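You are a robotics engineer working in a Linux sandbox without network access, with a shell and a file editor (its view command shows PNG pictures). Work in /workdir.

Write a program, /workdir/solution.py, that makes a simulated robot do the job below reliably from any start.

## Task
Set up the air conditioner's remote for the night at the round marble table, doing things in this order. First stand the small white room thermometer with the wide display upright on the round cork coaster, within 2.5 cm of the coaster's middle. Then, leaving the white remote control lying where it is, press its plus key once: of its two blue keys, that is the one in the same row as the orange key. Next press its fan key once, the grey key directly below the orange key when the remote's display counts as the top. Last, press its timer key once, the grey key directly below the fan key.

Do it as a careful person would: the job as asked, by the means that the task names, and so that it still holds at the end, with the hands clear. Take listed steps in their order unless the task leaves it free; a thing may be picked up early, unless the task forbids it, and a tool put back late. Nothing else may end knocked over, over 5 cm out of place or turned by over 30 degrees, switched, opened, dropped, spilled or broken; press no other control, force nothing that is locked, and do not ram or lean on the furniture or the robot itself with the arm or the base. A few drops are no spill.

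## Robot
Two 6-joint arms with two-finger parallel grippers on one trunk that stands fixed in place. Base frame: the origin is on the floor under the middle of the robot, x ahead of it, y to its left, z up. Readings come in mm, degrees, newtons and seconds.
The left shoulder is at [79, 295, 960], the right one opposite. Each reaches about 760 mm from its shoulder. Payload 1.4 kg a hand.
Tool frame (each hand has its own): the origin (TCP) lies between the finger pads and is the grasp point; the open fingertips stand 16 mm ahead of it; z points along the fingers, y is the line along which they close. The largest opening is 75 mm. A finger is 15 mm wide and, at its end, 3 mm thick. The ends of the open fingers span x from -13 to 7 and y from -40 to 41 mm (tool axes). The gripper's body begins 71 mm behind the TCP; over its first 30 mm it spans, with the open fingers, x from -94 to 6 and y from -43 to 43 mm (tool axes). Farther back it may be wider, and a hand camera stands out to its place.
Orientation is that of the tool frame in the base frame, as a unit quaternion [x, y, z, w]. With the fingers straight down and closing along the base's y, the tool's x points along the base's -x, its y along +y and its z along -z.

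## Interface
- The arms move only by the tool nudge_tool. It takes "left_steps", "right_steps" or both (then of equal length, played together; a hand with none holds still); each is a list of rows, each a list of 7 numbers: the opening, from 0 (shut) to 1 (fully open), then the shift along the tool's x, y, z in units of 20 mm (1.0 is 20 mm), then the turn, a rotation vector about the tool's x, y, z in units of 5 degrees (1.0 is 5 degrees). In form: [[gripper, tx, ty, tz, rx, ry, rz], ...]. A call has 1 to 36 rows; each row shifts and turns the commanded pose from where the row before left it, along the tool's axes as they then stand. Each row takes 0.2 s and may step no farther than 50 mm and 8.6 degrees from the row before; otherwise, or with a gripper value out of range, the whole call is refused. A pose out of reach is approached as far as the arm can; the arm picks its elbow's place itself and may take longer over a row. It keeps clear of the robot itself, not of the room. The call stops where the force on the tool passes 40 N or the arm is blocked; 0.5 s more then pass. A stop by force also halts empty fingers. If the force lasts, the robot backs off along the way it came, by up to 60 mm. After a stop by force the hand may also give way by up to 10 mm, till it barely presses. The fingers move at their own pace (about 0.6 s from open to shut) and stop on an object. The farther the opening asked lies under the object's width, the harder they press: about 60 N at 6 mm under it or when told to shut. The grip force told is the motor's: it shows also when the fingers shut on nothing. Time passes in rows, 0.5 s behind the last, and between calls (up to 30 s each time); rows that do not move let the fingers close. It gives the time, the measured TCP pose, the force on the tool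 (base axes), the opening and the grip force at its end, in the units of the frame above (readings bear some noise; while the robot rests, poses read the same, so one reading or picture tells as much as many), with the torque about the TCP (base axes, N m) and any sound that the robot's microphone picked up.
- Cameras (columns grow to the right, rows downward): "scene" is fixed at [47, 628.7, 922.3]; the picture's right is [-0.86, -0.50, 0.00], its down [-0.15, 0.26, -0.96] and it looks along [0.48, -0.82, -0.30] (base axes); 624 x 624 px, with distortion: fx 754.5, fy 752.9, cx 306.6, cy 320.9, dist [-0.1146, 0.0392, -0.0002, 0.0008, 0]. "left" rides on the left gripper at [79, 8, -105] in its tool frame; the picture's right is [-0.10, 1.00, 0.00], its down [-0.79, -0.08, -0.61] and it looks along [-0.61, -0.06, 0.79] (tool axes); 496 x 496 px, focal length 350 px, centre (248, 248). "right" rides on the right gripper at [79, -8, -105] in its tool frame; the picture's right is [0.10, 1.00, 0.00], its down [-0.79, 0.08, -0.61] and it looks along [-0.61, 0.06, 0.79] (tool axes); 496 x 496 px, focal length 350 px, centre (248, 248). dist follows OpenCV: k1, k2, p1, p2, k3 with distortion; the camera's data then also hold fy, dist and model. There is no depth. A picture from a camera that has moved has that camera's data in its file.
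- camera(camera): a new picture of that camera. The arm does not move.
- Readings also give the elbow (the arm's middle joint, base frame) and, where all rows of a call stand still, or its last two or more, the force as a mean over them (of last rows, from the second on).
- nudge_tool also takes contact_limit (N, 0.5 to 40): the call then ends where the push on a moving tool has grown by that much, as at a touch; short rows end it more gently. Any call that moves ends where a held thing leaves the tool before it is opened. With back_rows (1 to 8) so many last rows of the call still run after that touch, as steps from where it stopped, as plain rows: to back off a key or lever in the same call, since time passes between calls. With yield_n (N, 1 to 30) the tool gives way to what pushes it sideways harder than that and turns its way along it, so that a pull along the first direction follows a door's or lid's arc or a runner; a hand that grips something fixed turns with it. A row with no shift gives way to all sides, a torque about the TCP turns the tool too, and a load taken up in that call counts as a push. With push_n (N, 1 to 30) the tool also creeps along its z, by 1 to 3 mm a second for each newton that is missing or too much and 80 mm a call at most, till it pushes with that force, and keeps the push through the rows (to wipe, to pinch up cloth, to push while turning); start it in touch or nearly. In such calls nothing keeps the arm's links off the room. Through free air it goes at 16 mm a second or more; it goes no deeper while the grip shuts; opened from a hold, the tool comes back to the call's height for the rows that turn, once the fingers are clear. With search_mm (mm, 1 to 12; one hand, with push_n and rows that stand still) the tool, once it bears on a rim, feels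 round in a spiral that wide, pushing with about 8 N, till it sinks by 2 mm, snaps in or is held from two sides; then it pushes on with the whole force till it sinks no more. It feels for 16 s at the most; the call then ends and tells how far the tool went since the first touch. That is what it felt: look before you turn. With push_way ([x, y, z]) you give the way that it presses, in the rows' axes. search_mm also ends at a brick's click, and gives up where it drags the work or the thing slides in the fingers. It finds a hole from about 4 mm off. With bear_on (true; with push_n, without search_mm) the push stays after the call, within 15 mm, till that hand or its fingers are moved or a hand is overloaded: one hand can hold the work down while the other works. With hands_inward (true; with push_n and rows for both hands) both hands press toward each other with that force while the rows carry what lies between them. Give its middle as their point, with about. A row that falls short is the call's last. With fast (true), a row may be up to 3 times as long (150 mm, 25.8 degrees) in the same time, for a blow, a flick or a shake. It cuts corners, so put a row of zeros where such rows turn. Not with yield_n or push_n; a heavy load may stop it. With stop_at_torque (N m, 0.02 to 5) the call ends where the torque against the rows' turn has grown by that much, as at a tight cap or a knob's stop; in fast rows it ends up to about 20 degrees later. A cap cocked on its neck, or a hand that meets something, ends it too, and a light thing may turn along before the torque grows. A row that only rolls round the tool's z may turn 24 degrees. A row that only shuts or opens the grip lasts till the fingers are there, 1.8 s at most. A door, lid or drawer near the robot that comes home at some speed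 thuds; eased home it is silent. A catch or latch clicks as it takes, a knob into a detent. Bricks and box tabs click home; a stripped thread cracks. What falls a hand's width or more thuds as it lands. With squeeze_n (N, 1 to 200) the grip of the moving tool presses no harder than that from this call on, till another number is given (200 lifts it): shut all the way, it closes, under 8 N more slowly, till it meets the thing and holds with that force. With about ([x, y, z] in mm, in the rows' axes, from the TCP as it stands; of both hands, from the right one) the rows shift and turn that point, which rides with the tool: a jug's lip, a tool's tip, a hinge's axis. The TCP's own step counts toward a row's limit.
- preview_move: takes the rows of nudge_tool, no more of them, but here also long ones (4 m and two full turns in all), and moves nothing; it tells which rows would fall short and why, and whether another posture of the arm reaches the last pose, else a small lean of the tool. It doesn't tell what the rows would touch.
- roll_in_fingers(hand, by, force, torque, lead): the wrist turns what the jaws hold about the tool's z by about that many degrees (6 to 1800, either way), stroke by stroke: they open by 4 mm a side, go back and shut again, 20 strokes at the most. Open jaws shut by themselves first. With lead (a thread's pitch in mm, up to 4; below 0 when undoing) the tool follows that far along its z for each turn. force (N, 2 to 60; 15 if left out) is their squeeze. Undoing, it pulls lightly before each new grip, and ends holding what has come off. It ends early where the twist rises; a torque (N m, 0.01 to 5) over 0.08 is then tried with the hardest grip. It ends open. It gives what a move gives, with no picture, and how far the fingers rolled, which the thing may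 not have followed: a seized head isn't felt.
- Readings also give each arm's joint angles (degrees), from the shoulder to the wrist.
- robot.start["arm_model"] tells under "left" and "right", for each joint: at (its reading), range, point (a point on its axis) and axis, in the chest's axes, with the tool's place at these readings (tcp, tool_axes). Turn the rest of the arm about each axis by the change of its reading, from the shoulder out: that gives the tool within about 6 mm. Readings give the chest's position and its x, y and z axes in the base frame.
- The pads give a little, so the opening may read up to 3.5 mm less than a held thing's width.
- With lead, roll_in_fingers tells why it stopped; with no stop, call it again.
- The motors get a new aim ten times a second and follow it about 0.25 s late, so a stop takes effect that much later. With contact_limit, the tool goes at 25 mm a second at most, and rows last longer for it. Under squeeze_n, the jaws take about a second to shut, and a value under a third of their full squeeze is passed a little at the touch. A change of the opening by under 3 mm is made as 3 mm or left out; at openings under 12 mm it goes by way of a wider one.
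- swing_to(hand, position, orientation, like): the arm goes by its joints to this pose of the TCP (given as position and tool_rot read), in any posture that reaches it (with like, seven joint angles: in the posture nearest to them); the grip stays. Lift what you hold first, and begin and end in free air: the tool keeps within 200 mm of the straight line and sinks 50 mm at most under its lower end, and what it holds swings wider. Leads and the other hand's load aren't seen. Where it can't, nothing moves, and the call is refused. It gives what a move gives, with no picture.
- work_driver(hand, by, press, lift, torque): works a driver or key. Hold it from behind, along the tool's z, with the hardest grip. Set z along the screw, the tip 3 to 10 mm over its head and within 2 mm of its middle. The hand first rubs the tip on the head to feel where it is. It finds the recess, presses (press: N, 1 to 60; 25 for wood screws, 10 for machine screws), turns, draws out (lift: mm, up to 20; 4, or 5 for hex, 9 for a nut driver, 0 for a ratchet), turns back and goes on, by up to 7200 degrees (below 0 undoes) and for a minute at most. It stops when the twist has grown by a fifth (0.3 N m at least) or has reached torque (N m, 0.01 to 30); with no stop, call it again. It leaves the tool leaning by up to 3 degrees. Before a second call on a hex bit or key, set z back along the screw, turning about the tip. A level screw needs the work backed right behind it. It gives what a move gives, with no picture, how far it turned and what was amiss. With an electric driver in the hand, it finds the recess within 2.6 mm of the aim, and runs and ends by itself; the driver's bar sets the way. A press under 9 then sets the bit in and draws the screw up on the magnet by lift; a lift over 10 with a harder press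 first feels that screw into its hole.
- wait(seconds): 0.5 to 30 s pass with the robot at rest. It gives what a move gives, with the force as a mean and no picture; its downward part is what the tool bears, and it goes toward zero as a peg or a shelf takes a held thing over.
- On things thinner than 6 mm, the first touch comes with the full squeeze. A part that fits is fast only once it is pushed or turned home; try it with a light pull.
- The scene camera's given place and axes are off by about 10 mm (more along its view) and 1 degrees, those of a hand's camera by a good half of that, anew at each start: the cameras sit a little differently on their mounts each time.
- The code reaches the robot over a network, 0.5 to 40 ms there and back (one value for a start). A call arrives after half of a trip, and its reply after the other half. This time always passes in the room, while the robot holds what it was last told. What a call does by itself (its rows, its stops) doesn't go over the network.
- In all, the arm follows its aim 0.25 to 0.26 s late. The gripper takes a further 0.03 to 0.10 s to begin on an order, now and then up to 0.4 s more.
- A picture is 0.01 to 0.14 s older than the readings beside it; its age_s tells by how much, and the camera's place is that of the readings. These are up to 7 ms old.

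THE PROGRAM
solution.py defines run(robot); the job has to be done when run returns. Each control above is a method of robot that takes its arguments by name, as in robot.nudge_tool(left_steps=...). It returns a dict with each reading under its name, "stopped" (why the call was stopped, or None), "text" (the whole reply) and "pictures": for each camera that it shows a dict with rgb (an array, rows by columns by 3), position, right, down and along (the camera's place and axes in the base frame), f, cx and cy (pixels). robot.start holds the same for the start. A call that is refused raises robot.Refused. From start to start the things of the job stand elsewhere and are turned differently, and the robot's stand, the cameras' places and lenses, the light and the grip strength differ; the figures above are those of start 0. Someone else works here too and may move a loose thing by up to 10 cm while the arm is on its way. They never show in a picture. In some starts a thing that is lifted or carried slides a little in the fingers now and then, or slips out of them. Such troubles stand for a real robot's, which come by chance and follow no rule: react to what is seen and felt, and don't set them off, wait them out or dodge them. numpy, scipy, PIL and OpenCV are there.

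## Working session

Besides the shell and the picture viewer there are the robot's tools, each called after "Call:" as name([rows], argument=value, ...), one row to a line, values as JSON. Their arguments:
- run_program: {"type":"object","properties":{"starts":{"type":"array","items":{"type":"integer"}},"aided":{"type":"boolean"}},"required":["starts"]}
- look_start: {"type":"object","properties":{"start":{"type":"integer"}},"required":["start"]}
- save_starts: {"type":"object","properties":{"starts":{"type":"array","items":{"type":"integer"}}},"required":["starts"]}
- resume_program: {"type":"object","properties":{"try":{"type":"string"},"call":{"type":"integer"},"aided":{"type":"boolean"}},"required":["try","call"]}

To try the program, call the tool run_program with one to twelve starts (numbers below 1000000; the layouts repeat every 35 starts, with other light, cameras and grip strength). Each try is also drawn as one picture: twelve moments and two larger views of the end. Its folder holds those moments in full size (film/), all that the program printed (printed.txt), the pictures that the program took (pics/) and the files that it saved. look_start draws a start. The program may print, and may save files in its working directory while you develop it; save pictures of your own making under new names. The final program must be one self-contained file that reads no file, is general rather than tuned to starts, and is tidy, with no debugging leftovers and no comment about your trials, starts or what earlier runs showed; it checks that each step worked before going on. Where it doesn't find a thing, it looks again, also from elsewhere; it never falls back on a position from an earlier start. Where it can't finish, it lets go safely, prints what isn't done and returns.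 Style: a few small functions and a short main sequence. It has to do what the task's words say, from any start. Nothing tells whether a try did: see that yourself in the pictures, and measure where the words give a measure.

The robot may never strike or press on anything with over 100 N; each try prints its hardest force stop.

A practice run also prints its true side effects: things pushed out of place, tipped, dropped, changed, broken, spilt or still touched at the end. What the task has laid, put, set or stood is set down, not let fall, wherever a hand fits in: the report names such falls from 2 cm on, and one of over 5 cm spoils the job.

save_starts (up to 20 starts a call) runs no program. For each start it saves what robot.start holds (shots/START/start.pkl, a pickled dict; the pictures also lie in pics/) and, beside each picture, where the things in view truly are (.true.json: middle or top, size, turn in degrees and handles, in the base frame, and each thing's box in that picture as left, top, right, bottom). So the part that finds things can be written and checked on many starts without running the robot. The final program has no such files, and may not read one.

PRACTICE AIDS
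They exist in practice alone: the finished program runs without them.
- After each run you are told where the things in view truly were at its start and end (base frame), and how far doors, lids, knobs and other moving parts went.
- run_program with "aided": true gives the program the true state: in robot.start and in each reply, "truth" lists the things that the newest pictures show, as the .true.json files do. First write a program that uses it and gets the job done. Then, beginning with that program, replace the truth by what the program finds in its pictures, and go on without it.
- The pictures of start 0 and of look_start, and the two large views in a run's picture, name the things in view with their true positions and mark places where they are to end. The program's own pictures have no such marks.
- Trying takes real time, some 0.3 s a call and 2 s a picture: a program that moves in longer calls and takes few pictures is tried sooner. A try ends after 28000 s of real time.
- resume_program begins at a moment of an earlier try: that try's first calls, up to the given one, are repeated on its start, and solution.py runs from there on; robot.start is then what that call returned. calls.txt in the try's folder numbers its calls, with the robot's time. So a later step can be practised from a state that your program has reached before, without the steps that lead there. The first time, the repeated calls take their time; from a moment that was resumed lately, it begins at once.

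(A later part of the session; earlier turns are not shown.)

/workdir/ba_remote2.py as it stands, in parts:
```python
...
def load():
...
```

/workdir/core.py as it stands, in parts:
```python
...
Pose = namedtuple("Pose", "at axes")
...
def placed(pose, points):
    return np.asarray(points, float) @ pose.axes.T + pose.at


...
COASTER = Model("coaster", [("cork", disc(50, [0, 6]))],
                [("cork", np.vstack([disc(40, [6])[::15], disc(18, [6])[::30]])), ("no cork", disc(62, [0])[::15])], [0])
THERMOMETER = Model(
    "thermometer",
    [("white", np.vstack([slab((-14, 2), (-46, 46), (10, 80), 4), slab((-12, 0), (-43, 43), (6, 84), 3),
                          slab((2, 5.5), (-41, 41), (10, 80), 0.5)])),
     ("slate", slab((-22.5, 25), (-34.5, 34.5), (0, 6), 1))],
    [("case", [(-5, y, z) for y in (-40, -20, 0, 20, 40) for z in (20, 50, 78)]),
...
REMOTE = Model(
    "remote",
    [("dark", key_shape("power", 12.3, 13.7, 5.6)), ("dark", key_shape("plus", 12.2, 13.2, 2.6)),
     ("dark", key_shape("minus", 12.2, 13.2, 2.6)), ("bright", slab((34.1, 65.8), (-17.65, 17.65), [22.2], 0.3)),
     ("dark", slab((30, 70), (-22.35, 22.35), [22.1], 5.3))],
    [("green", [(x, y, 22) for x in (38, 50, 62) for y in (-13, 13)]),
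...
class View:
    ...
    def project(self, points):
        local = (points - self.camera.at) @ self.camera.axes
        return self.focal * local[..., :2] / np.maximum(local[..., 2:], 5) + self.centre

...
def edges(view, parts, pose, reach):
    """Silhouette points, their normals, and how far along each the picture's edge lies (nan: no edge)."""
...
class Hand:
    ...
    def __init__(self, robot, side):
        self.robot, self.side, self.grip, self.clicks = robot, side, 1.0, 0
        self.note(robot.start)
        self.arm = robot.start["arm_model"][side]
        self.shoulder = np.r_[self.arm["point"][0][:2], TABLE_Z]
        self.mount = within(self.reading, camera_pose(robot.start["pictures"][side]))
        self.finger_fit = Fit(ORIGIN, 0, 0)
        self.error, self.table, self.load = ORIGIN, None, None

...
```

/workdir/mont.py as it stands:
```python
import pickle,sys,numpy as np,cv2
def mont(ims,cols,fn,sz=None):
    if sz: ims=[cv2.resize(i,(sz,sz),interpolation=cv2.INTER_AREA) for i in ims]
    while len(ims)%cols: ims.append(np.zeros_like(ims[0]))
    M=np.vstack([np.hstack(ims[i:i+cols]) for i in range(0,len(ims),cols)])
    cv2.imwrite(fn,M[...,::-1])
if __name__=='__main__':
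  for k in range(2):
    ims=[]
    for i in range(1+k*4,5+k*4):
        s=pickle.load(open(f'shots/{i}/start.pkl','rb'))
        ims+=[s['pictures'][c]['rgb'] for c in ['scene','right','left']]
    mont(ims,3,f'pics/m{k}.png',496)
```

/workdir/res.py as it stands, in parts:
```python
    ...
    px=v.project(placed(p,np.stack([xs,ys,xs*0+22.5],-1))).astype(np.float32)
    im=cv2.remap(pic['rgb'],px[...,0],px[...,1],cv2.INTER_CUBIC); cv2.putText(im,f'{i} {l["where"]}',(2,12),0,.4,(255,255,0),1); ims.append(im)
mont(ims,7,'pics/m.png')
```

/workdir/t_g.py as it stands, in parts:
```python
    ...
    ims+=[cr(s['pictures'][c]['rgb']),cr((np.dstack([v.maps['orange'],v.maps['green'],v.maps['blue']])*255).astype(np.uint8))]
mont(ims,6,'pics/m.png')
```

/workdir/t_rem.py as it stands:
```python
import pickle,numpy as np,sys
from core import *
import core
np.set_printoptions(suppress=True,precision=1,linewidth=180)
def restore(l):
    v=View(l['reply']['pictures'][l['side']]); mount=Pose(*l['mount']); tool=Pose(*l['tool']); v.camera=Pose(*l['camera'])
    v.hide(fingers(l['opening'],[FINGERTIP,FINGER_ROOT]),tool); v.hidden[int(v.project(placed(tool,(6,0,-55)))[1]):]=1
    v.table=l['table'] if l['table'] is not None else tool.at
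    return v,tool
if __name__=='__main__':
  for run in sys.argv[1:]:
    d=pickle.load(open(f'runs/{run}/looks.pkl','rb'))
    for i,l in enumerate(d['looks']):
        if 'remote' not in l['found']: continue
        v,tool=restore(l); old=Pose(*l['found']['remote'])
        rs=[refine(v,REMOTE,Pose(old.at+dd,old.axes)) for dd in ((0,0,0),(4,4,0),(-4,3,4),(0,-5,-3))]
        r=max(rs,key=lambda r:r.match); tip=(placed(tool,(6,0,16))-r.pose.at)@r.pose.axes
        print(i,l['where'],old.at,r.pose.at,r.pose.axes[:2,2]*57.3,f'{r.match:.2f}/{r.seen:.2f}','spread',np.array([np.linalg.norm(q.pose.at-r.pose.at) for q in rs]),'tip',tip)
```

```bash
cd /workdir && head -50 runs/011_start1/log.txt | cut -c1-200; echo; grep -v "mv " runs/011_start2/log.txt | cut -c1-150 | head -70; ls runs/011_start1/pics | head -20
```

```text
  look0 left run tcp [385.5  87.5 781.6] err [ 0.7 -0.3] dz -0.8 tab 0.97/0.22 fing [-5.3 -7.   0.5] 0.42
  look1 right run tcp [ 397.  -255.1  799.7] err [ 1.  -0.6] dz -1.8 tab 0.81/0.23 fing [ 4.5 -1.6 -8.5] 0.36
    mv r n4 ~[ -6.  -44.8  40.6] -> [ 386.1 -298.5  835.5] F [3.9, 1.0, -2.2] w 75.0 el 101 t 1.7  
    mv l n7 ~[-49.1  -8.8  59. ] -> [340.3  63.2 834.3] F [3.0, -0.8, -0.9] w 75.0 el 88 t 3.6  
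  look2 left survey tcp [340.3  63.3 831.1] err [ 0.7 -0.5] dz -3.4 tab 0.93/0.55 fing [-5.5 -7.1  0.8] 0.57
     thermometer NONE ['0.58/0.69', '0.52/0.52', '0.47/0.56']
     coaster 1.00/0.44 at [597.7  26.5 548.5] yaw -1.1 up [1.8 0.1]
     remote 0.93/0.78 at [ 390.4 -116.   549.4] yaw 2.6 up [ 0.4 -0.5]
    mv l n3 ~[-27.8  21.3  14.7] -> [311.9  83.1 852.1] F [-4.0, 3.6, -0.6] w 75.0 el 82 t 6.8  
  look3 left survey tcp [311.8  83.2 848.7] err [ 0.6 -1. ] dz -3.4 tab 1.00/0.58 fing [-5.4 -7.1  0.7] 0.57
     thermometer 0.83/0.72 at [398.7  -7.4 548.8] yaw -1.5 up [0.4 0.4]
     coaster NONE ['0.17/1.00', '0.05/0.69', '0.00/0.74']
     remote 0.93/0.72 at [ 388.7 -115.5  549.2] yaw 2.9 up [ 0.1 -0.5]
    mv l n11 ~[  90.7 -100.9 -104.8] -> [393.4  98.9 684.3] F [-3.5, -0.1, 2.6] w 75.0 el 117 t 11.6  
  look4 left grasp tcp [392.7  99.9 680.5] err [ 0.6 -1. ] dz -3.4 tab 0.13/0.15 fing [-5.4 -7.1  0.7] 0.57
     thermometer 0.70/0.89 at [409.2   1.9 549.1] yaw -0.5 up [-1.7 -1.6]
    mv l n4 ~[ 11.6 -35.1 -24.7] -> [406.7  64.6 661.7] F [-2.0, 1.0, 2.5] w 75.0 el 112 t 13.9  
  look5 left grasp tcp [406.6  65.4 658.2] err [ 0.6 -1. ] dz -3.4 tab 0.03/0.06 fing [-5.4 -7.1  0.7] 0.57
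     thermometer 0.45/0.86 at [407.9  -2.2 548.4] yaw -0.8 up [-1.5 -1.3]
    mv l n5 ~[ -4.3 -40.9 -31.1] -> [404.3  22.3 632.3] F [-2.2, 1.4, 1.9] w 75.0 el 106 t 16.0  
    mv l n2 ~[-2.   2.2 -1.7] -> [403.1  23.  630.2] F [0.1, 1.1, 2.6] w 75.0 el 106 t 16.9  
  look6 left grasp tcp [402.6  23.9 626.6] err [ 0.6 -1. ] dz -3.4 tab 0.12/0.03 fing [-5.4 -7.1  0.7] 0.57
     thermometer NONE ['0.35/0.87', '0.30/0.76', '0.30/0.75']
>>> Starting over: the thermometer is no longer where it was.
    mv l n7 ~[ 0.8 64.3 48.9] -> [401.3  90.8 669.2] F [2.9, -1.4, -2.9] w 75.0 el 115 t 19.6  
    mv l n3 ~[-0.1  0.1 34.2] -> [403.   90.3 704.1] F [2.4, -0.6, -3.0] w 75.0 el 116 t 20.7  
    mv l n10 ~[ -2.6 -98.4 109.6] -> [339.   61.  850.3] F [-0.2, 1.4, 0.0] w 75.0 el 88 t 23.2  
  look7 left survey tcp [339.   60.8 847.5] err [ 0.6 -0.4] dz -3.2 tab 0.95/0.64 fing [-5.4 -7.1  0.7] 0.57
     thermometer NONE ['0.60/0.74', '0.58/0.77', '0.55/0.71']
     coaster 1.00/0.55 at [598.6  26.1 547.4] yaw 0.5 up [2.4 0.1]
     remote 0.93/0.75 at [ 390.6 -116.4  549.4] yaw 2.8 up [ 0.2 -0.5]
    mv l n3 ~[-29.   24.7   0.2] -> [312.   84.  843.9] F [-3.6, 3.9, 0.4] w 75.0 el 81 t 26.1  
  look8 left survey tcp [312.   84.2 840.9] err [ 0.6 -0.9] dz -3.2 tab 1.00/0.56 fing [-5.4 -7.1  0.7] 0.57
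     thermometer 0.85/0.73 at [399.   -7.  548.5] yaw -1.4 up [0.4 0.4]
     coaster NONE ['0.20/1.00', '0.00/0.56', '0.00/0.38']
     remote 0.94/0.82 at [ 388.7 -114.7  549.8] yaw 3.0 up [ 0.1 -0.6]
    mv l n12 ~[ 92.9 -96.  -96.3] -> [396.2  99.8 687.4] F [-2.1, -1.1, 2.9] w 75.0 el 117 t 30.8  
  look9 left grasp tcp [395.8 100.7 683.9] err [ 0.6 -0.9] dz -3.2 tab 0.13/0.16 fing [-5.4 -7.1  0.7] 0.57
     thermometer 0.69/0.88 at [409.1   1.7 549.2] yaw -0.9 up [-1.8 -1.6]
    mv l n5 ~[  8.  -36.4 -28. ] -> [404.8  65.3 661.1] F [-1.6, 1.3, 3.3] w 75.0 el 112 t 33.2  
  look10 left grasp tcp [404.5  66.2 657.9] err [ 0.6 -0.9] dz -3.2 tab 0.03/0.06 fing [-5.4 -7.1  0.7] 0.57
     thermometer 0.45/0.86 at [407.4  -2.2 548.7] yaw -0.9 up [-1.5 -1.7]
    mv l n5 ~[ -2.6 -42.3 -30.3] -> [402.2  22.5 630.8] F [-2.2, 0.9, 2.4] w 75.0 el 106 t 35.5  
  look11 left grasp tcp [401.8  23.8 627.4] err [ 0.6 -0.9] dz -3.2 tab 0.12/0.03 fing [-5.4 -7.1  0.7] 0.57
     thermometer NONE ['0.39/0.87', '0.29/0.75', '0.27/0.71']
>>> Starting over: the thermometer is no longer where it was.
    mv l n7 ~[ 0.7 64.4 48.9] -> [402.3  87.6 669.7] F [1.3, -1.7, -3.7] w 75.0 el 114 t 38.2  
    mv l n3 ~[-0.   0.  33.5] -> [403.4  88.  703.1] F [2.3, -1.9, -2.0] w 75.0 el 116 t 39.3  
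    mv l n10 ~[ -3.1 -96.3 111.8] -> [339.2  59.7 850.4] F [-3.7, 2.9, -0.3] w 75.0 el 88 t 41.8  
  look12 left survey tcp [339.2  59.6 847.4] err [ 0.6 -0.5] dz -3.0 tab 0.95/0.63 fing [-5.4 -7.1  0.7] 0.57

  look0 left run tcp [345.3 193.6 859.3] err [0.5 0.3] dz 0.4 tab 0.99/0.39 fing [-7.7 -0.4  5.4] 0.48
  look1 right run tcp [ 377.8 -116.8  775. ] err [-2.4  2.9] dz 1.7 tab 1.00/0.19 fing [ 0.3 -1.4  5. ] 0.55
  look2 left survey tcp [374.6 105.  839.4] err [ 0.8 -0.1] dz -2.3 tab 0.93/0.60 fing [-7.8 -0.5  5.9] 0.56
     thermometer 0.93/0.72 at [468.2 124.4 546.7] yaw 1.4 up [ 0.3 -0. ]
     coaster 1.00/0.80 at [584.1  82.4 545. ] yaw -0.3 up [ 1.6 -0.4]
     remote 1.00/0.61 at [447.  -61.4 550.3] yaw 5.0 up [-0.1 -0.2]
  look3 left grasp tcp [461.6 229.8 682.3] err [ 0.8 -0.1] dz -2.3 tab 0.37/0.35 fing [-7.8 -0.5  5.9] 0.56
     thermometer 0.81/0.90 at [465.5 133.9 546.9] yaw 0.8 up [ 1.2 -2.6]
  look4 left grasp tcp [466.1 197.1 655.5] err [ 0.8 -0.1] dz -2.3 tab 0.18/0.28 fing [-7.8 -0.5  5.9] 0.56
     thermometer NONE ['0.59/0.87', '0.50/0.86', '0.50/0.85']
>>> Starting over: the thermometer is no longer where it was.
  look5 left survey tcp [375.7 103.3 846.4] err [ 0.7 -0.1] dz -2.4 tab 0.89/0.62 fing [-7.8 -0.5  5.9] 0.56
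     thermometer 0.89/0.74 at [494.5 191.2 547.1] yaw 0.2 up [-0.2  0.3]
     coaster 1.00/0.83 at [584.3  82.6 544.9] yaw 2.2 up [ 1.7 -0.1]
     remote 1.00/0.66 at [447.4 -61.3 550.3] yaw 5.1 up [-0.1 -0.3]
  look6 left grasp tcp [489.8 300.4 691.2] err [-0.4 -1.9] dz 1.8 tab 0.71/0.99 fing [-7.8 -0.5  5.9] 0.56
     thermometer 0.85/0.90 at [494.9 199.2 553.5] yaw 0.0 up [ 0.  -1.7]
  look7 left grasp tcp [491.3 262.9 660.8] err [-0.3 -1.8] dz 2.2 tab 0.67/0.83 fing [-7.8 -0.5  5.9] 0.56
     thermometer 0.76/0.88 at [494.6 195.4 552.6] yaw 0.2 up [ 0.2 -1.4]
  look8 left grasp tcp [490.2 222.9 630.7] err [-0.3 -1.6] dz 2.0 tab 0.61/0.67 fing [-7.8 -0.5  5.9] 0.56
     thermometer 0.67/0.88 at [495.5 195.2 552. ] yaw 0.3 up [ 0.  -1.2]
  look9 left grasp tcp [491.7 199.9 616.4] err [-0.2 -1.3] dz 1.9 tab 0.60/0.59 fing [-7.8 -0.5  5.9] 0.56
     thermometer 0.55/0.91 at [495.8 191.6 551.4] yaw 0.5 up [ 0.4 -1.1]
  look10 left grasp tcp [492.3 196.3 614.6] err [-0.2 -1.3] dz 1.6 tab 0.59/0.58 fing [-7.8 -0.5  5.9] 0.56
     thermometer 0.57/0.90 at [496.1 192.6 551.5] yaw 0.5 up [ 0.2 -1.1]
  look11 left watch_load tcp [489.  197.4 631.8] err [-0.2 -1.3] dz 1.6 tab 0.25/0.30 fing [-7.8 -0.5  5.9] 0.56
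     held 0.71/0.70 at [492.6 193.5 568.7] up [ 1.1 -0.8] moved [ 0.4 -0.6  1.2]
  look12 left watch_load tcp [490.1 198.4 636.7] err [-0.2 -1.3] dz 1.6 tab 0.20/0.31 fing [-7.8 -0.5  5.9] 0.56
     held 0.69/0.69 at [495.1 193.4 573.6] up [-0.1  0.2] moved [ 0.  -0.3 -0.1]
  look13 left watch_load tcp [493.4 167.5 635.6] err [-0.2 -1.3] dz 1.6 tab 0.17/0.21 fing [-7.8 -0.5  5.9] 0.56
     held 0.79/0.69 at [499.5 164.3 572.5] up [0.3 0.5] moved [-0.1  0.1 -0.1]
  look14 left watch_load tcp [505.5 135.4 638.6] err [-0.2 -1.3] dz 1.6 tab 0.33/0.04 fing [-7.8 -0.5  5.9] 0.56
     held 0.75/0.70 at [512.1 136.2 575.6] up [ 0.1 -0.3] moved [-0.3  0.3  0.1]
  look15 left watch_load tcp [516.  105.7 642.2] err [-0.2 -1.3] dz 1.6 tab 0.44/0.03 fing [-7.8 -0.5  5.9] 0.56
     held 0.66/0.70 at [523.4 108.1 579.3] up [-1.1  0.2] moved [ 0.3 -0.1 -0.1]
     coaster 0.98/0.28 at [588.5  71.2 553.8] yaw 3.4 up [-0.3  1.1]
  look16 left watch_load tcp [562.   80.  641.2] err [-0.2 -1.3] dz 1.6 tab 0.54/0.02 fing [-7.8 -0.5  5.9] 0.56
     held 0.73/0.70 at [569.   82.4 578.1] up [-0.9  0.2] moved [ 0.   0.  -0.2]
     coaster 0.98/0.51 at [586.8  70.6 552.8] yaw -3.3 up [0.1 1.6]
  look17 left watch_load tcp [577.9  68.1 634.5] err [-0.2 -1.3] dz 1.6 tab 0.55/0.02 fing [-7.8 -0.5  5.9] 0.56
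     held 0.75/0.70 at [583.8  70.7 571.3] up [ 0.4 -0.3] moved [0.1 0.  0.1]
     coaster 1.00/0.42 at [586.4  70.3 551.9] yaw -6.9 up [-0.4  1.8]
  look18 left watch_load tcp [578.2  67.9 626.5] err [-0.2 -1.3] dz 1.6 tab 0.50/0.02 fing [-7.8 -0.5  5.9] 0.56
     held 0.75/0.70 at [584.6  70.4 563.3] up [ 0.6 -0.3] moved [ 0.4 -0.1 -0. ]
     coaster 0.99/0.54 at [586.3  70.8 552.4] yaw -0.8 up [-0.3  1.7]
  look19 left survey tcp [374.8 104.8 843. ] err [ 0.7 -0.1] dz -2.7 tab 0.95/0.66 fing [-7.8 -0.5  5.9] 0.56
     thermometer NONE ['0.62/0.68', '0.62/0.68', '0.58/0.72']
     coaster 0.90/0.79 at [585.4  81.4 545.8] yaw -0.3 up [ 0.9 -0.4]
     remote 1.00/0.66 at [447.  -61.9 550.3] yaw 5.1 up [-0.1 -0.2]
  look20 left survey tcp [338.1 122.7 841.1] err [ 0.3 -0.4] dz -3.2 tab 1.00/0.55 fing [-7.8 -0.5  5.8] 0.58
     thermometer NONE ['0.55/0.67', '0.51/0.70', '0.32/0.63']
     coaster 0.87/0.45 at [582.9  83.7 549. ] yaw -0.1 up [ 0.7 -0.6]
     remote 1.00/0.74 at [445.8 -60.1 550.6] yaw 4.9 up [-0.1 -0.1]
  look21 left survey tcp [437.4  59.6 840.3] err [ 0.9 -0. ] dz -3.2 tab 0.91/0.36 fing [-7.8 -0.5  5.8] 0.58
     thermometer NONE ['0.68/0.74', '0.67/0.74', '0.63/0.77']
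     coaster 0.83/1.00 at [585.2  79.4 544.7] yaw 3.4 up [1.7 0.3]
     remote 1.00/0.91 at [447.3 -63.5 551. ] yaw 5.0 up [-0.3 -0.2]
  look22 left survey tcp [424.2 218.6 833.3] err [ 0.2 -0.2] dz -1.8 tab 1.00/0.37 fing [-7.8 -0.5  5.8] 0.58
     thermometer 0.95/0.59 at [619.1  68.7 549.1] yaw 65.5 up [ 0.5 -1.4]
     coaster 1.00/0.52 at [587.4  82.9 548. ] yaw 1.6 up [0.8 0.8]
     remote 1.00/0.74 at [450.8 -58.8 551. ] yaw 5.2 up [-0.1 -0.1]
  look23 left grasp tcp [521.7 107.5 694.8] err [ 0.2 -0.2] dz -1.8 tab 0.78/0.02 fing [-7.8 -0.5  5.8] 0.58
     thermometer 0.75/0.88 at [609.5  60.8 559.2] yaw 65.1 up [1.9 0.3]
  look24 left grasp tcp [551.5  84.  664.2] err [ 0.2 -0.2] dz -1.8 tab 0.78/0.03 fing [-7.8 -0.5  5.8] 0.58
     thermometer 0.61/0.88 at [608.6  60.4 559.1] yaw 65.3 up [1.8 0.1]
  look25 left grasp tcp [584.1  68.1 638.4] err [ 0.2 -0.2] dz -1.8 tab 0.72/0.02 fing [-7.8 -0.5  5.8] 0.58
     thermometer 0.56/0.88 at [610.2  59.6 557.8] yaw 65.5 up [1.3 0.1]
  look26 left grasp tcp [603.4  58.3 621.1] err [ 0.2 -0.2] dz -1.8 tab 0.54/0.02 fing [-7.8 -0.5  5.8] 0.58
     thermometer 0.55/0.91 at [610.8  59.1 557.4] yaw 65.6 up [1.2 0.5]
  look27 left grasp tcp [605.9  57.3 620.9] err [ 0.2 -0.2] dz -1.8 tab 0.54/0.02 fing [-7.8 -0.5  5.8] 0.58
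000_left.json
000_left.png
000_right.json
000_right.png
000_scene.json
000_scene.png
001_left.json
001_left.png
002_right.json
002_right.png
005_left.json
005_left.png
008_left.json
008_left.png
010_left.json
010_left.png
013_left.json
013_left.png
016_left.json
016_left.png
```

```bash
cd /workdir && awk '/look18/,/look20/' runs/011_start2/log.txt | cut -c1-150; cat ov.py; cat > vw.py <<'E'
"""vw.py RUN cols size looks... : pictures with the fitted outlines"""
import sys,pickle,numpy as np,cv2
from core import *
from t_rem import restore
from mont import mont
d=pickle.load(open(f'runs/{sys.argv[1]}/looks.pkl','rb')); cols,sz=int(sys.argv[2]),int(sys.argv[3]); ims=[]
M={'thermometer':THERMOMETER,'coaster':COASTER,'remote':REMOTE}
for i in map(int,sys.argv[4:]):
    l=d['looks'][i]; v,tool=restore(l); im=cv2.resize(l['reply']['pictures'][l['side']]['rgb'],(sz,sz),interpolation=cv2.INTER_CUBIC); k=sz/496
    for n,p in l['found'].items():
        pts,nm,gaps,_=edges(v,M[n].parts,Pose(*p),3)
        for q,g in zip((v.project(pts)+.5)*k,gaps): cv2.circle(im,(int(q[0]),int(q[1])),1,(0,255,0) if abs(g)<1.6 else (255,0,0),-1)
    cv2.putText(im,f'{i} {l["where"]}',(3,14),0,.5,(255,255,0),1); ims.append(im)
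mont(ims,cols,'pics/m.png')
E
python3 vw.py 011_start2 3 496 9 18 19 21 22 26
```

```text
  look18 left watch_load tcp [578.2  67.9 626.5] err [-0.2 -1.3] dz 1.6 tab 0.50/0.02 fing [-7.8 -0.5  5.9] 0.56
     held 0.75/0.70 at [584.6  70.4 563.3] up [ 0.6 -0.3] moved [ 0.4 -0.1 -0. ]
     coaster 0.99/0.54 at [586.3  70.8 552.4] yaw -0.8 up [-0.3  1.7]
    mv l n2 ~[ 0. -0. -3.] -> [579.6  67.  624.2] F [-4.5, 1.6, 3.5] w 19.5 el 85 t 53.3  
    mv l n2 ~[ 0. -0. -3.] -> [582.1  65.5 623.6] F [-2.4, 1.3, 2.9] w 19.5 el 84 t 54.2  
    mv l n2 ~[ 0. -0. -3.] -> [584.1  64.7 623.2] F [-4.0, 1.5, 4.8] w 19.5 el 84 t 55.1  
    mv l n2 ~[ 0. -0. -3.] -> [586.2  63.6 623.5] F [-2.9, 1.5, 4.1] w 19.5 el 83 t 56.0  
    mv l n2 ~[ 0. -0. -3.] -> [588.3  62.9 623.4] F [-3.9, 2.6, 5.6] w 19.5 el 83 t 56.9  
    mv l n2 ~[ 0. -0. -3.] -> [590.9  61.8 623.6] F [-4.4, 2.6, 6.5] w 19.5 el 82 t 57.8  
    mv l n2 ~[ 0. -0. -3.] -> [594.1  60.4 623.7] F [-2.2, 1.7, 6.1] w 19.5 el 81 t 58.8  
    mv l n2 ~[ 0. -0. -3.] -> [596.   59.4 623.9] F [-2.8, 1.6, 6.8] w 19.5 el 81 t 59.7  
    mv l n2 ~[ 0. -0. -3.] -> [598.1  58.6 624. ] F [-4.3, 2.2, 7.9] w 19.5 el 80 t 60.6  
    mv l n2 ~[ 0. -0. -3.] -> [600.1  56.7 623.8] F [-3.4, 1.7, 10.8] w 19.5 el 80 t 61.5  
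    mv l n3 ~[0. 0. 0.] -> [591.3  61.1 608.7] F [-0.9, 1.1, 2.8] w 33.3 el 80 t 62.8  
    mv l n3 ~[0. 0. 0.] -> [589.3  61.8 606.4] F [-1.0, 1.9, 2.4] w 74.9 el 80 t 64.3  
    mv l n7 ~[-57.3  25.5  50.9] -> [517.3  93.8 636.5] F [2.7, -0.9, -4.0] w 74.9 el 107 t 66.2  
    mv l n5 ~[-0.9  0.4 61.9] -> [521.6  92.6 701.1] F [3.4, -0.8, -4.7] w 74.9 el 112 t 67.8  
    mv l n8 ~[-74.3 -21.7 181.3] -> [374.9 104.3 845.5] F [-2.6, 3.0, -0.8] w 74.9 el 86 t 69.9  
  look19 left survey tcp [374.8 104.8 843. ] err [ 0.7 -0.1] dz -2.7 tab 0.95/0.66 fing [-7.8 -0.5  5.9] 0.56
     thermometer NONE ['0.62/0.68', '0.62/0.68', '0.58/0.72']
     coaster 0.90/0.79 at [585.4  81.4 545.8] yaw -0.3 up [ 0.9 -0.4]
     remote 1.00/0.66 at [447.  -61.9 550.3] yaw 5.1 up [-0.1 -0.2]
    mv l n3 ~[-35.6  18.8   4.5] -> [338.3 122.3 844.3] F [-1.7, 0.9, 0.4] w 74.9 el 82 t 72.7  
  look20 left survey tcp [338.1 122.7 841.1] err [ 0.3 -0.4] dz -3.2 tab 1.00/0.55 fing [-7.8 -0.5  5.8] 0.58
import cv2,numpy as np
from core import *
def overlay(v,rgb,parts,p,centre,half=120,s=3.5):
    c=v.project(placed(p,centre)).astype(int); x0,y0=max(0,min(496-2*half,c[0]-half)),max(0,min(496-2*half,c[1]-half))
    im=cv2.resize(rgb[y0:y0+2*half,x0:x0+2*half],None,fx=s,fy=s,interpolation=cv2.INTER_CUBIC)
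    pts,n,g,_=edges(v,parts,p,3)
    for q,gg in zip(v.project(pts),g):
        cv2.circle(im,tuple((((q-(x0,y0))+.5)*s-.5).round().astype(int)),1,(0,255,0) if abs(gg)<.6 else (255,255,0) if abs(gg)<1.6 else (255,0,0) if np.isfinite(gg) else (0,0,255),-1)
    return im
```

View /workdir/pics/m.png

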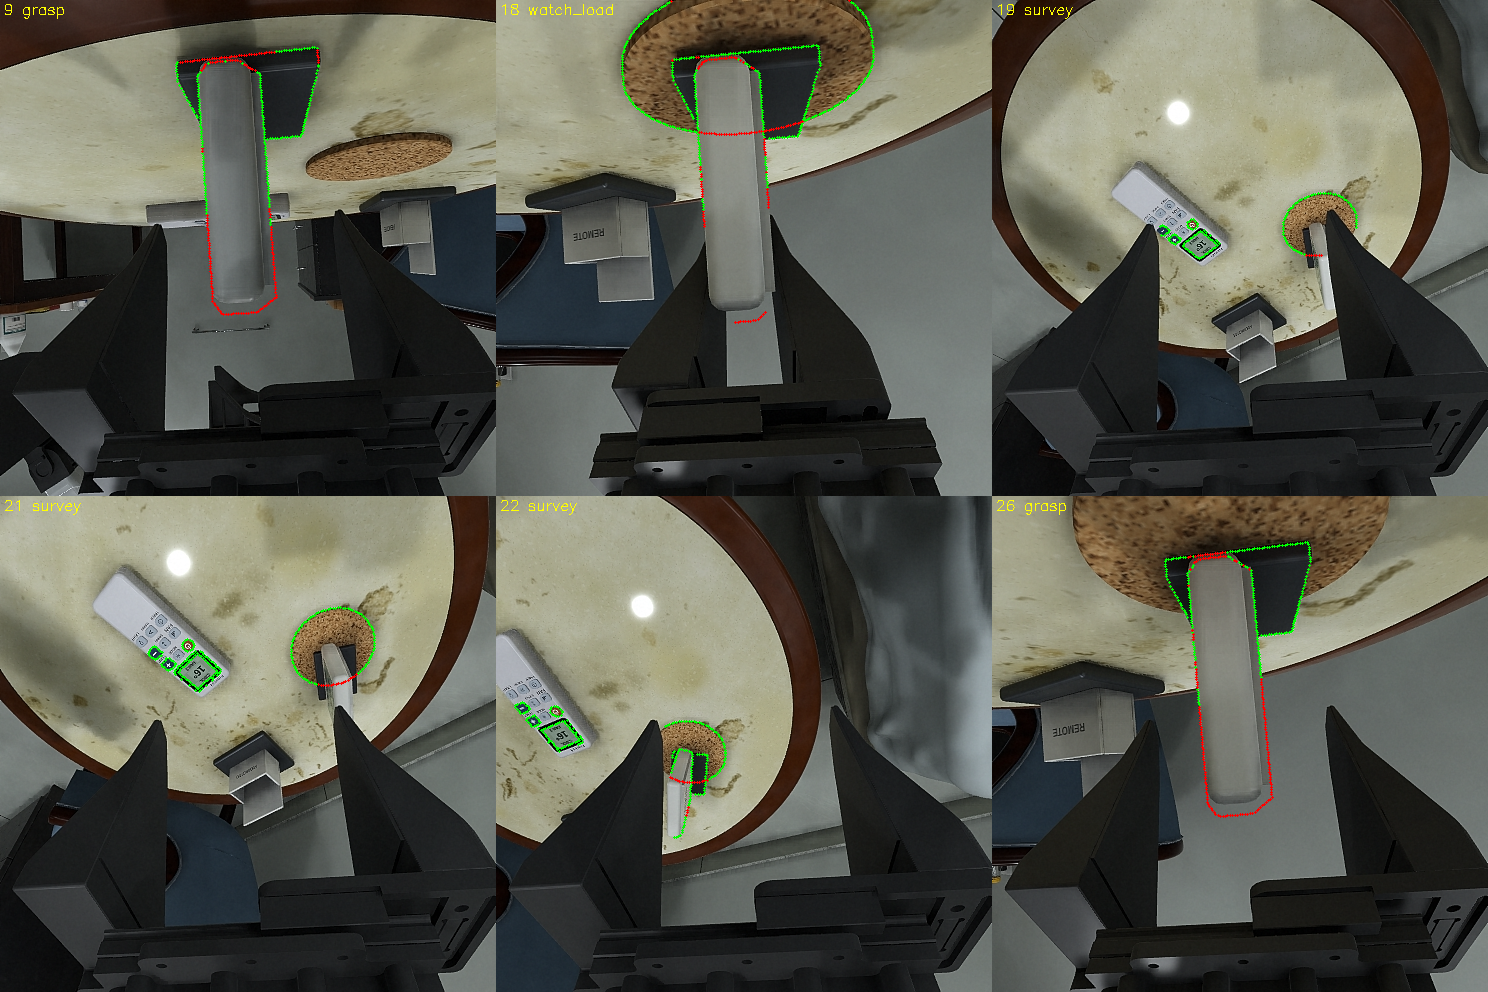

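```bash
cd /workdir && cat ba_remote2.py; python3 - <<'E'
import pickle,cv2,numpy as np
from core import *
from t_rem import restore
from mont import mont
ims=[]
for run,ids in (('011_start1',(3,4,5)),('011_start2',(2,3,7)),('011_start3',(2,3,4))):
    d=pickle.load(open(f'runs/{run}/looks.pkl','rb'))
    for i in ids:
        l=d['looks'][i]; v,_=restore(l)
        if 'thermometer' not in l['found']: continue
        p=Pose(*l['found']['thermometer']); px=v.project(placed(p,np.vstack([q for _,q in THERMOMETER.parts])))
        c=(px.max(0)+px.min(0))/2; h=int((px.max(0)-px.min(0)).max()/2+10)
        im=cv2.getRectSubPix(l['reply']['pictures']['left']['rgb'],(2*h,2*h),tuple(map(float,c)))
        ims.append(cv2.resize(im,(500,500),interpolation=cv2.INTER_CUBIC)[::-1,::-1].copy())
mont(ims,3,'pics/m.png')
E
```

```text
import sys,pickle,json,glob,numpy as np,cv2
from core import *
from scipy.optimize import least_squares
from scipy.sparse import lil_matrix
np.set_printoptions(suppress=True,precision=2,linewidth=180)
P0=dict(kx1=20,kx2=0,kl=12,kw=12.5,kr=2.5,pl=12,pw=12.5,pr=5,ktop=24,ix0=35,ix1=64,iy=17,iz=22.5,ox0=30,ox1=69,oy=21.5,orad=3,bx=81,by=27.5,br=9,bz0=2,bz1=18,inset=2,yoff=0,kx3=20,ky3=17.5)
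P0.update(kx2=.5,kl=12,kw=13.1,pl=12,pw=13.8,pr=5.3,ktop=23.6,ix0=34,ix1=65.5,iy=17.5,iz=22.3,ox1=69.8,oy=22.5,orad=5.5,yoff=-.3); names=list(P0)
def sl(xs,ys,zs,r,count=24):
    a=(np.arange(count)+.5)*2*np.pi/count
    x=np.where(np.cos(a)>0,xs[1]-r,xs[0]+r)+r*np.cos(a); y=np.where(np.sin(a)>0,ys[1]-r,ys[0]+r)+r*np.sin(a)
    return np.vstack([np.c_[x,y,np.full(count,z)] for z in zs])
def parts(v):
    p=dict(zip(names,v)); k=lambda x,y,l,w,r: sl((x-l/2,x+l/2),(y-w/2,y+w/2),(22,p['ktop']),r)
    i=p['inset']
    return [('dark',k(p['kx3'],17.6,p['pl'],p['pw'],p['pr'])),('dark',k(20,-17.6,p['kl'],p['kw'],p['kr'])),('dark',k(p['kx2'],-17.6,p['kl'],p['kw'],p['kr'])),
      ('bright',sl((p['ix0'],p['ix1']),(-p['iy']+p['yoff'],p['iy']+p['yoff']),[p['iz']],.3)),('dark',sl((p['ox0'],p['ox1']),(-p['oy'],p['oy']),[22,p['iz']],p['orad'])),
      ('plastic',np.vstack([sl((-p['bx'],p['bx']),(-p['by'],p['by']),(p['bz0'],p['bz1']),p['br']),sl((-p['bx']+i,p['bx']-i),(-p['by']+i,p['by']-i),(0,22),p['br']-i)]))]
def load():
    out=[]
    for run,step in (('005_start3',4),('006_start3',7)):
        d=pickle.load(open(f'runs/{run}/looks.pkl','rb'))
        for l in [l for l in d['looks'] if 'remote' in l['found']][1::step]:
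            v=View(l['reply']['pictures'][l['side']]); v.camera=Pose(*l['camera']); v.rgb=l['reply']['pictures'][l['side']]['rgb']; out.append((v,Pose(*l['found']['remote'])))
    for run,n in (('007_start0',14),('007_start1',12),('007_start3',8)):
        res=[l for l in open(f'runs/{run}/printed.txt') if l.startswith('RESULT')]
        fs=sorted(glob.glob(f'runs/{run}/pics/*_right.json'))[-60:]
        for j in np.linspace(1,58,n).astype(int):
            pic=json.load(open(fs[j])); pic['rgb']=cv2.imread(fs[j][:-4]+'png')[...,::-1].copy(); v=View(pic); v.rgb=pic['rgb']
            at=np.array(res[j].split(']]')[1].split('[')[1].split(']')[0].split(),float)
            v.table=at; ps=guesses(v,REMOTE,at,60,2,2); 
            out.append((v,ps[0]))
    for v,_ in out:
        m=(v.maps['bright']<0.22).astype(np.uint8); m=cv2.morphologyEx(m,cv2.MORPH_OPEN,np.ones((3,3)))
        tri=np.zeros_like(m); cv2.fillConvexPoly(tri,np.array([(225,205),(275,205),(400,496),(100,496)]),1); v.hidden=tri
    return out
def dist(view,pts,px):
    q=view.project(pts); h=q[cv2.convexHull(q.astype(np.float32),returnPoints=False)[:,0]]; s=np.roll(h,-1,0)-h; n=s[:,::-1]*(1,-1)/(np.linalg.norm(s,axis=1)[:,None]+1e-9)
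    ok=np.linalg.norm(s,axis=1)>1e-3
    return (px@n[ok].T-(h[ok]*n[ok]).sum(1)).max(1)
if __name__=='__main__':
    data=load(); v=np.array(list(P0.values()),float); v0=v.copy(); poses=[p for _,p in data]
    for it in range(4):
        pr=parts(v); obs=[]
        for k,(view,_) in enumerate(data):
            best=None
            for dz in ((0,5,-5) if it==0 else (0,)):
                d=poses[k].at-view.camera.at; g=Pose(poses[k].at+d/np.linalg.norm(d)*dz,poses[k].axes)
                r=fit(view,pr[:5],g,g,(30,30,30,5,5,20),8 if it==0 else 4)
                if best is None or r.match>best.match: best=r
            poses[k]=best.pose; o=[]; keep=view.hidden.copy()
            for part in pr:
                pts,n,g,_=edges(view,[part],poses[k],3); ok=np.isfinite(g); o.append((view.project(pts)+n*g[:,None])[ok]); view.cover(view.hidden,placed(poses[k],part[1]),1)
            view.hidden=keep; obs.append(o)
        def res(x):
            pr=parts(x[:len(v)]); out=[(x[:len(v)]-v0)/3]
            for k,(view,_) in enumerate(data):
                c=x[len(v)+6*k:][:6]; p=Pose(poses[k].at+c[:3],Rotation.from_rotvec(c[3:]/100).as_matrix()@poses[k].axes)
                out+=[dist(view,placed(p,s),o)*(0.05 if m=='plastic' else 1) for (m,s),o in zip(pr,obs[k]) if len(o)]
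            return np.concatenate(out)
        x=np.r_[v,np.zeros(6*len(data))]; n=[sum(len(o) for o in ob) for ob in obs]; J=lil_matrix((len(v)+sum(n),len(x)),dtype=int); J[:,:len(v)]=1; a=len(v)
        for k,c in enumerate(n): J[a:a+c,len(v)+6*k:len(v)+6*k+6]=1; a+=c
        r=least_squares(res,x,jac_sparsity=J,loss='cauchy',f_scale=.5,max_nfev=15,diff_step=None,x_scale='jac')
        v=r.x[:len(v)]; print({k:round(float(a),2) for k,a in zip(names,v)},np.median(abs(r.fun)))
        for k in range(len(data)):
            c=r.x[len(v)+6*k:][:6]; poses[k]=Pose(poses[k].at+c[:3],Rotation.from_rotvec(c[3:]/100).as_matrix()@poses[k].axes)
    a=len(v)
    for k,c in enumerate(n): print(k,poses[k].at,poses[k].axes[:2,2]*57.3,data[k][1].at,np.median(abs(r.fun[a:a+c])).round(2),c); a+=c
    pickle.dump((v,[tuple(p) for p in poses]),open('ba_remote.pkl','wb'))
```

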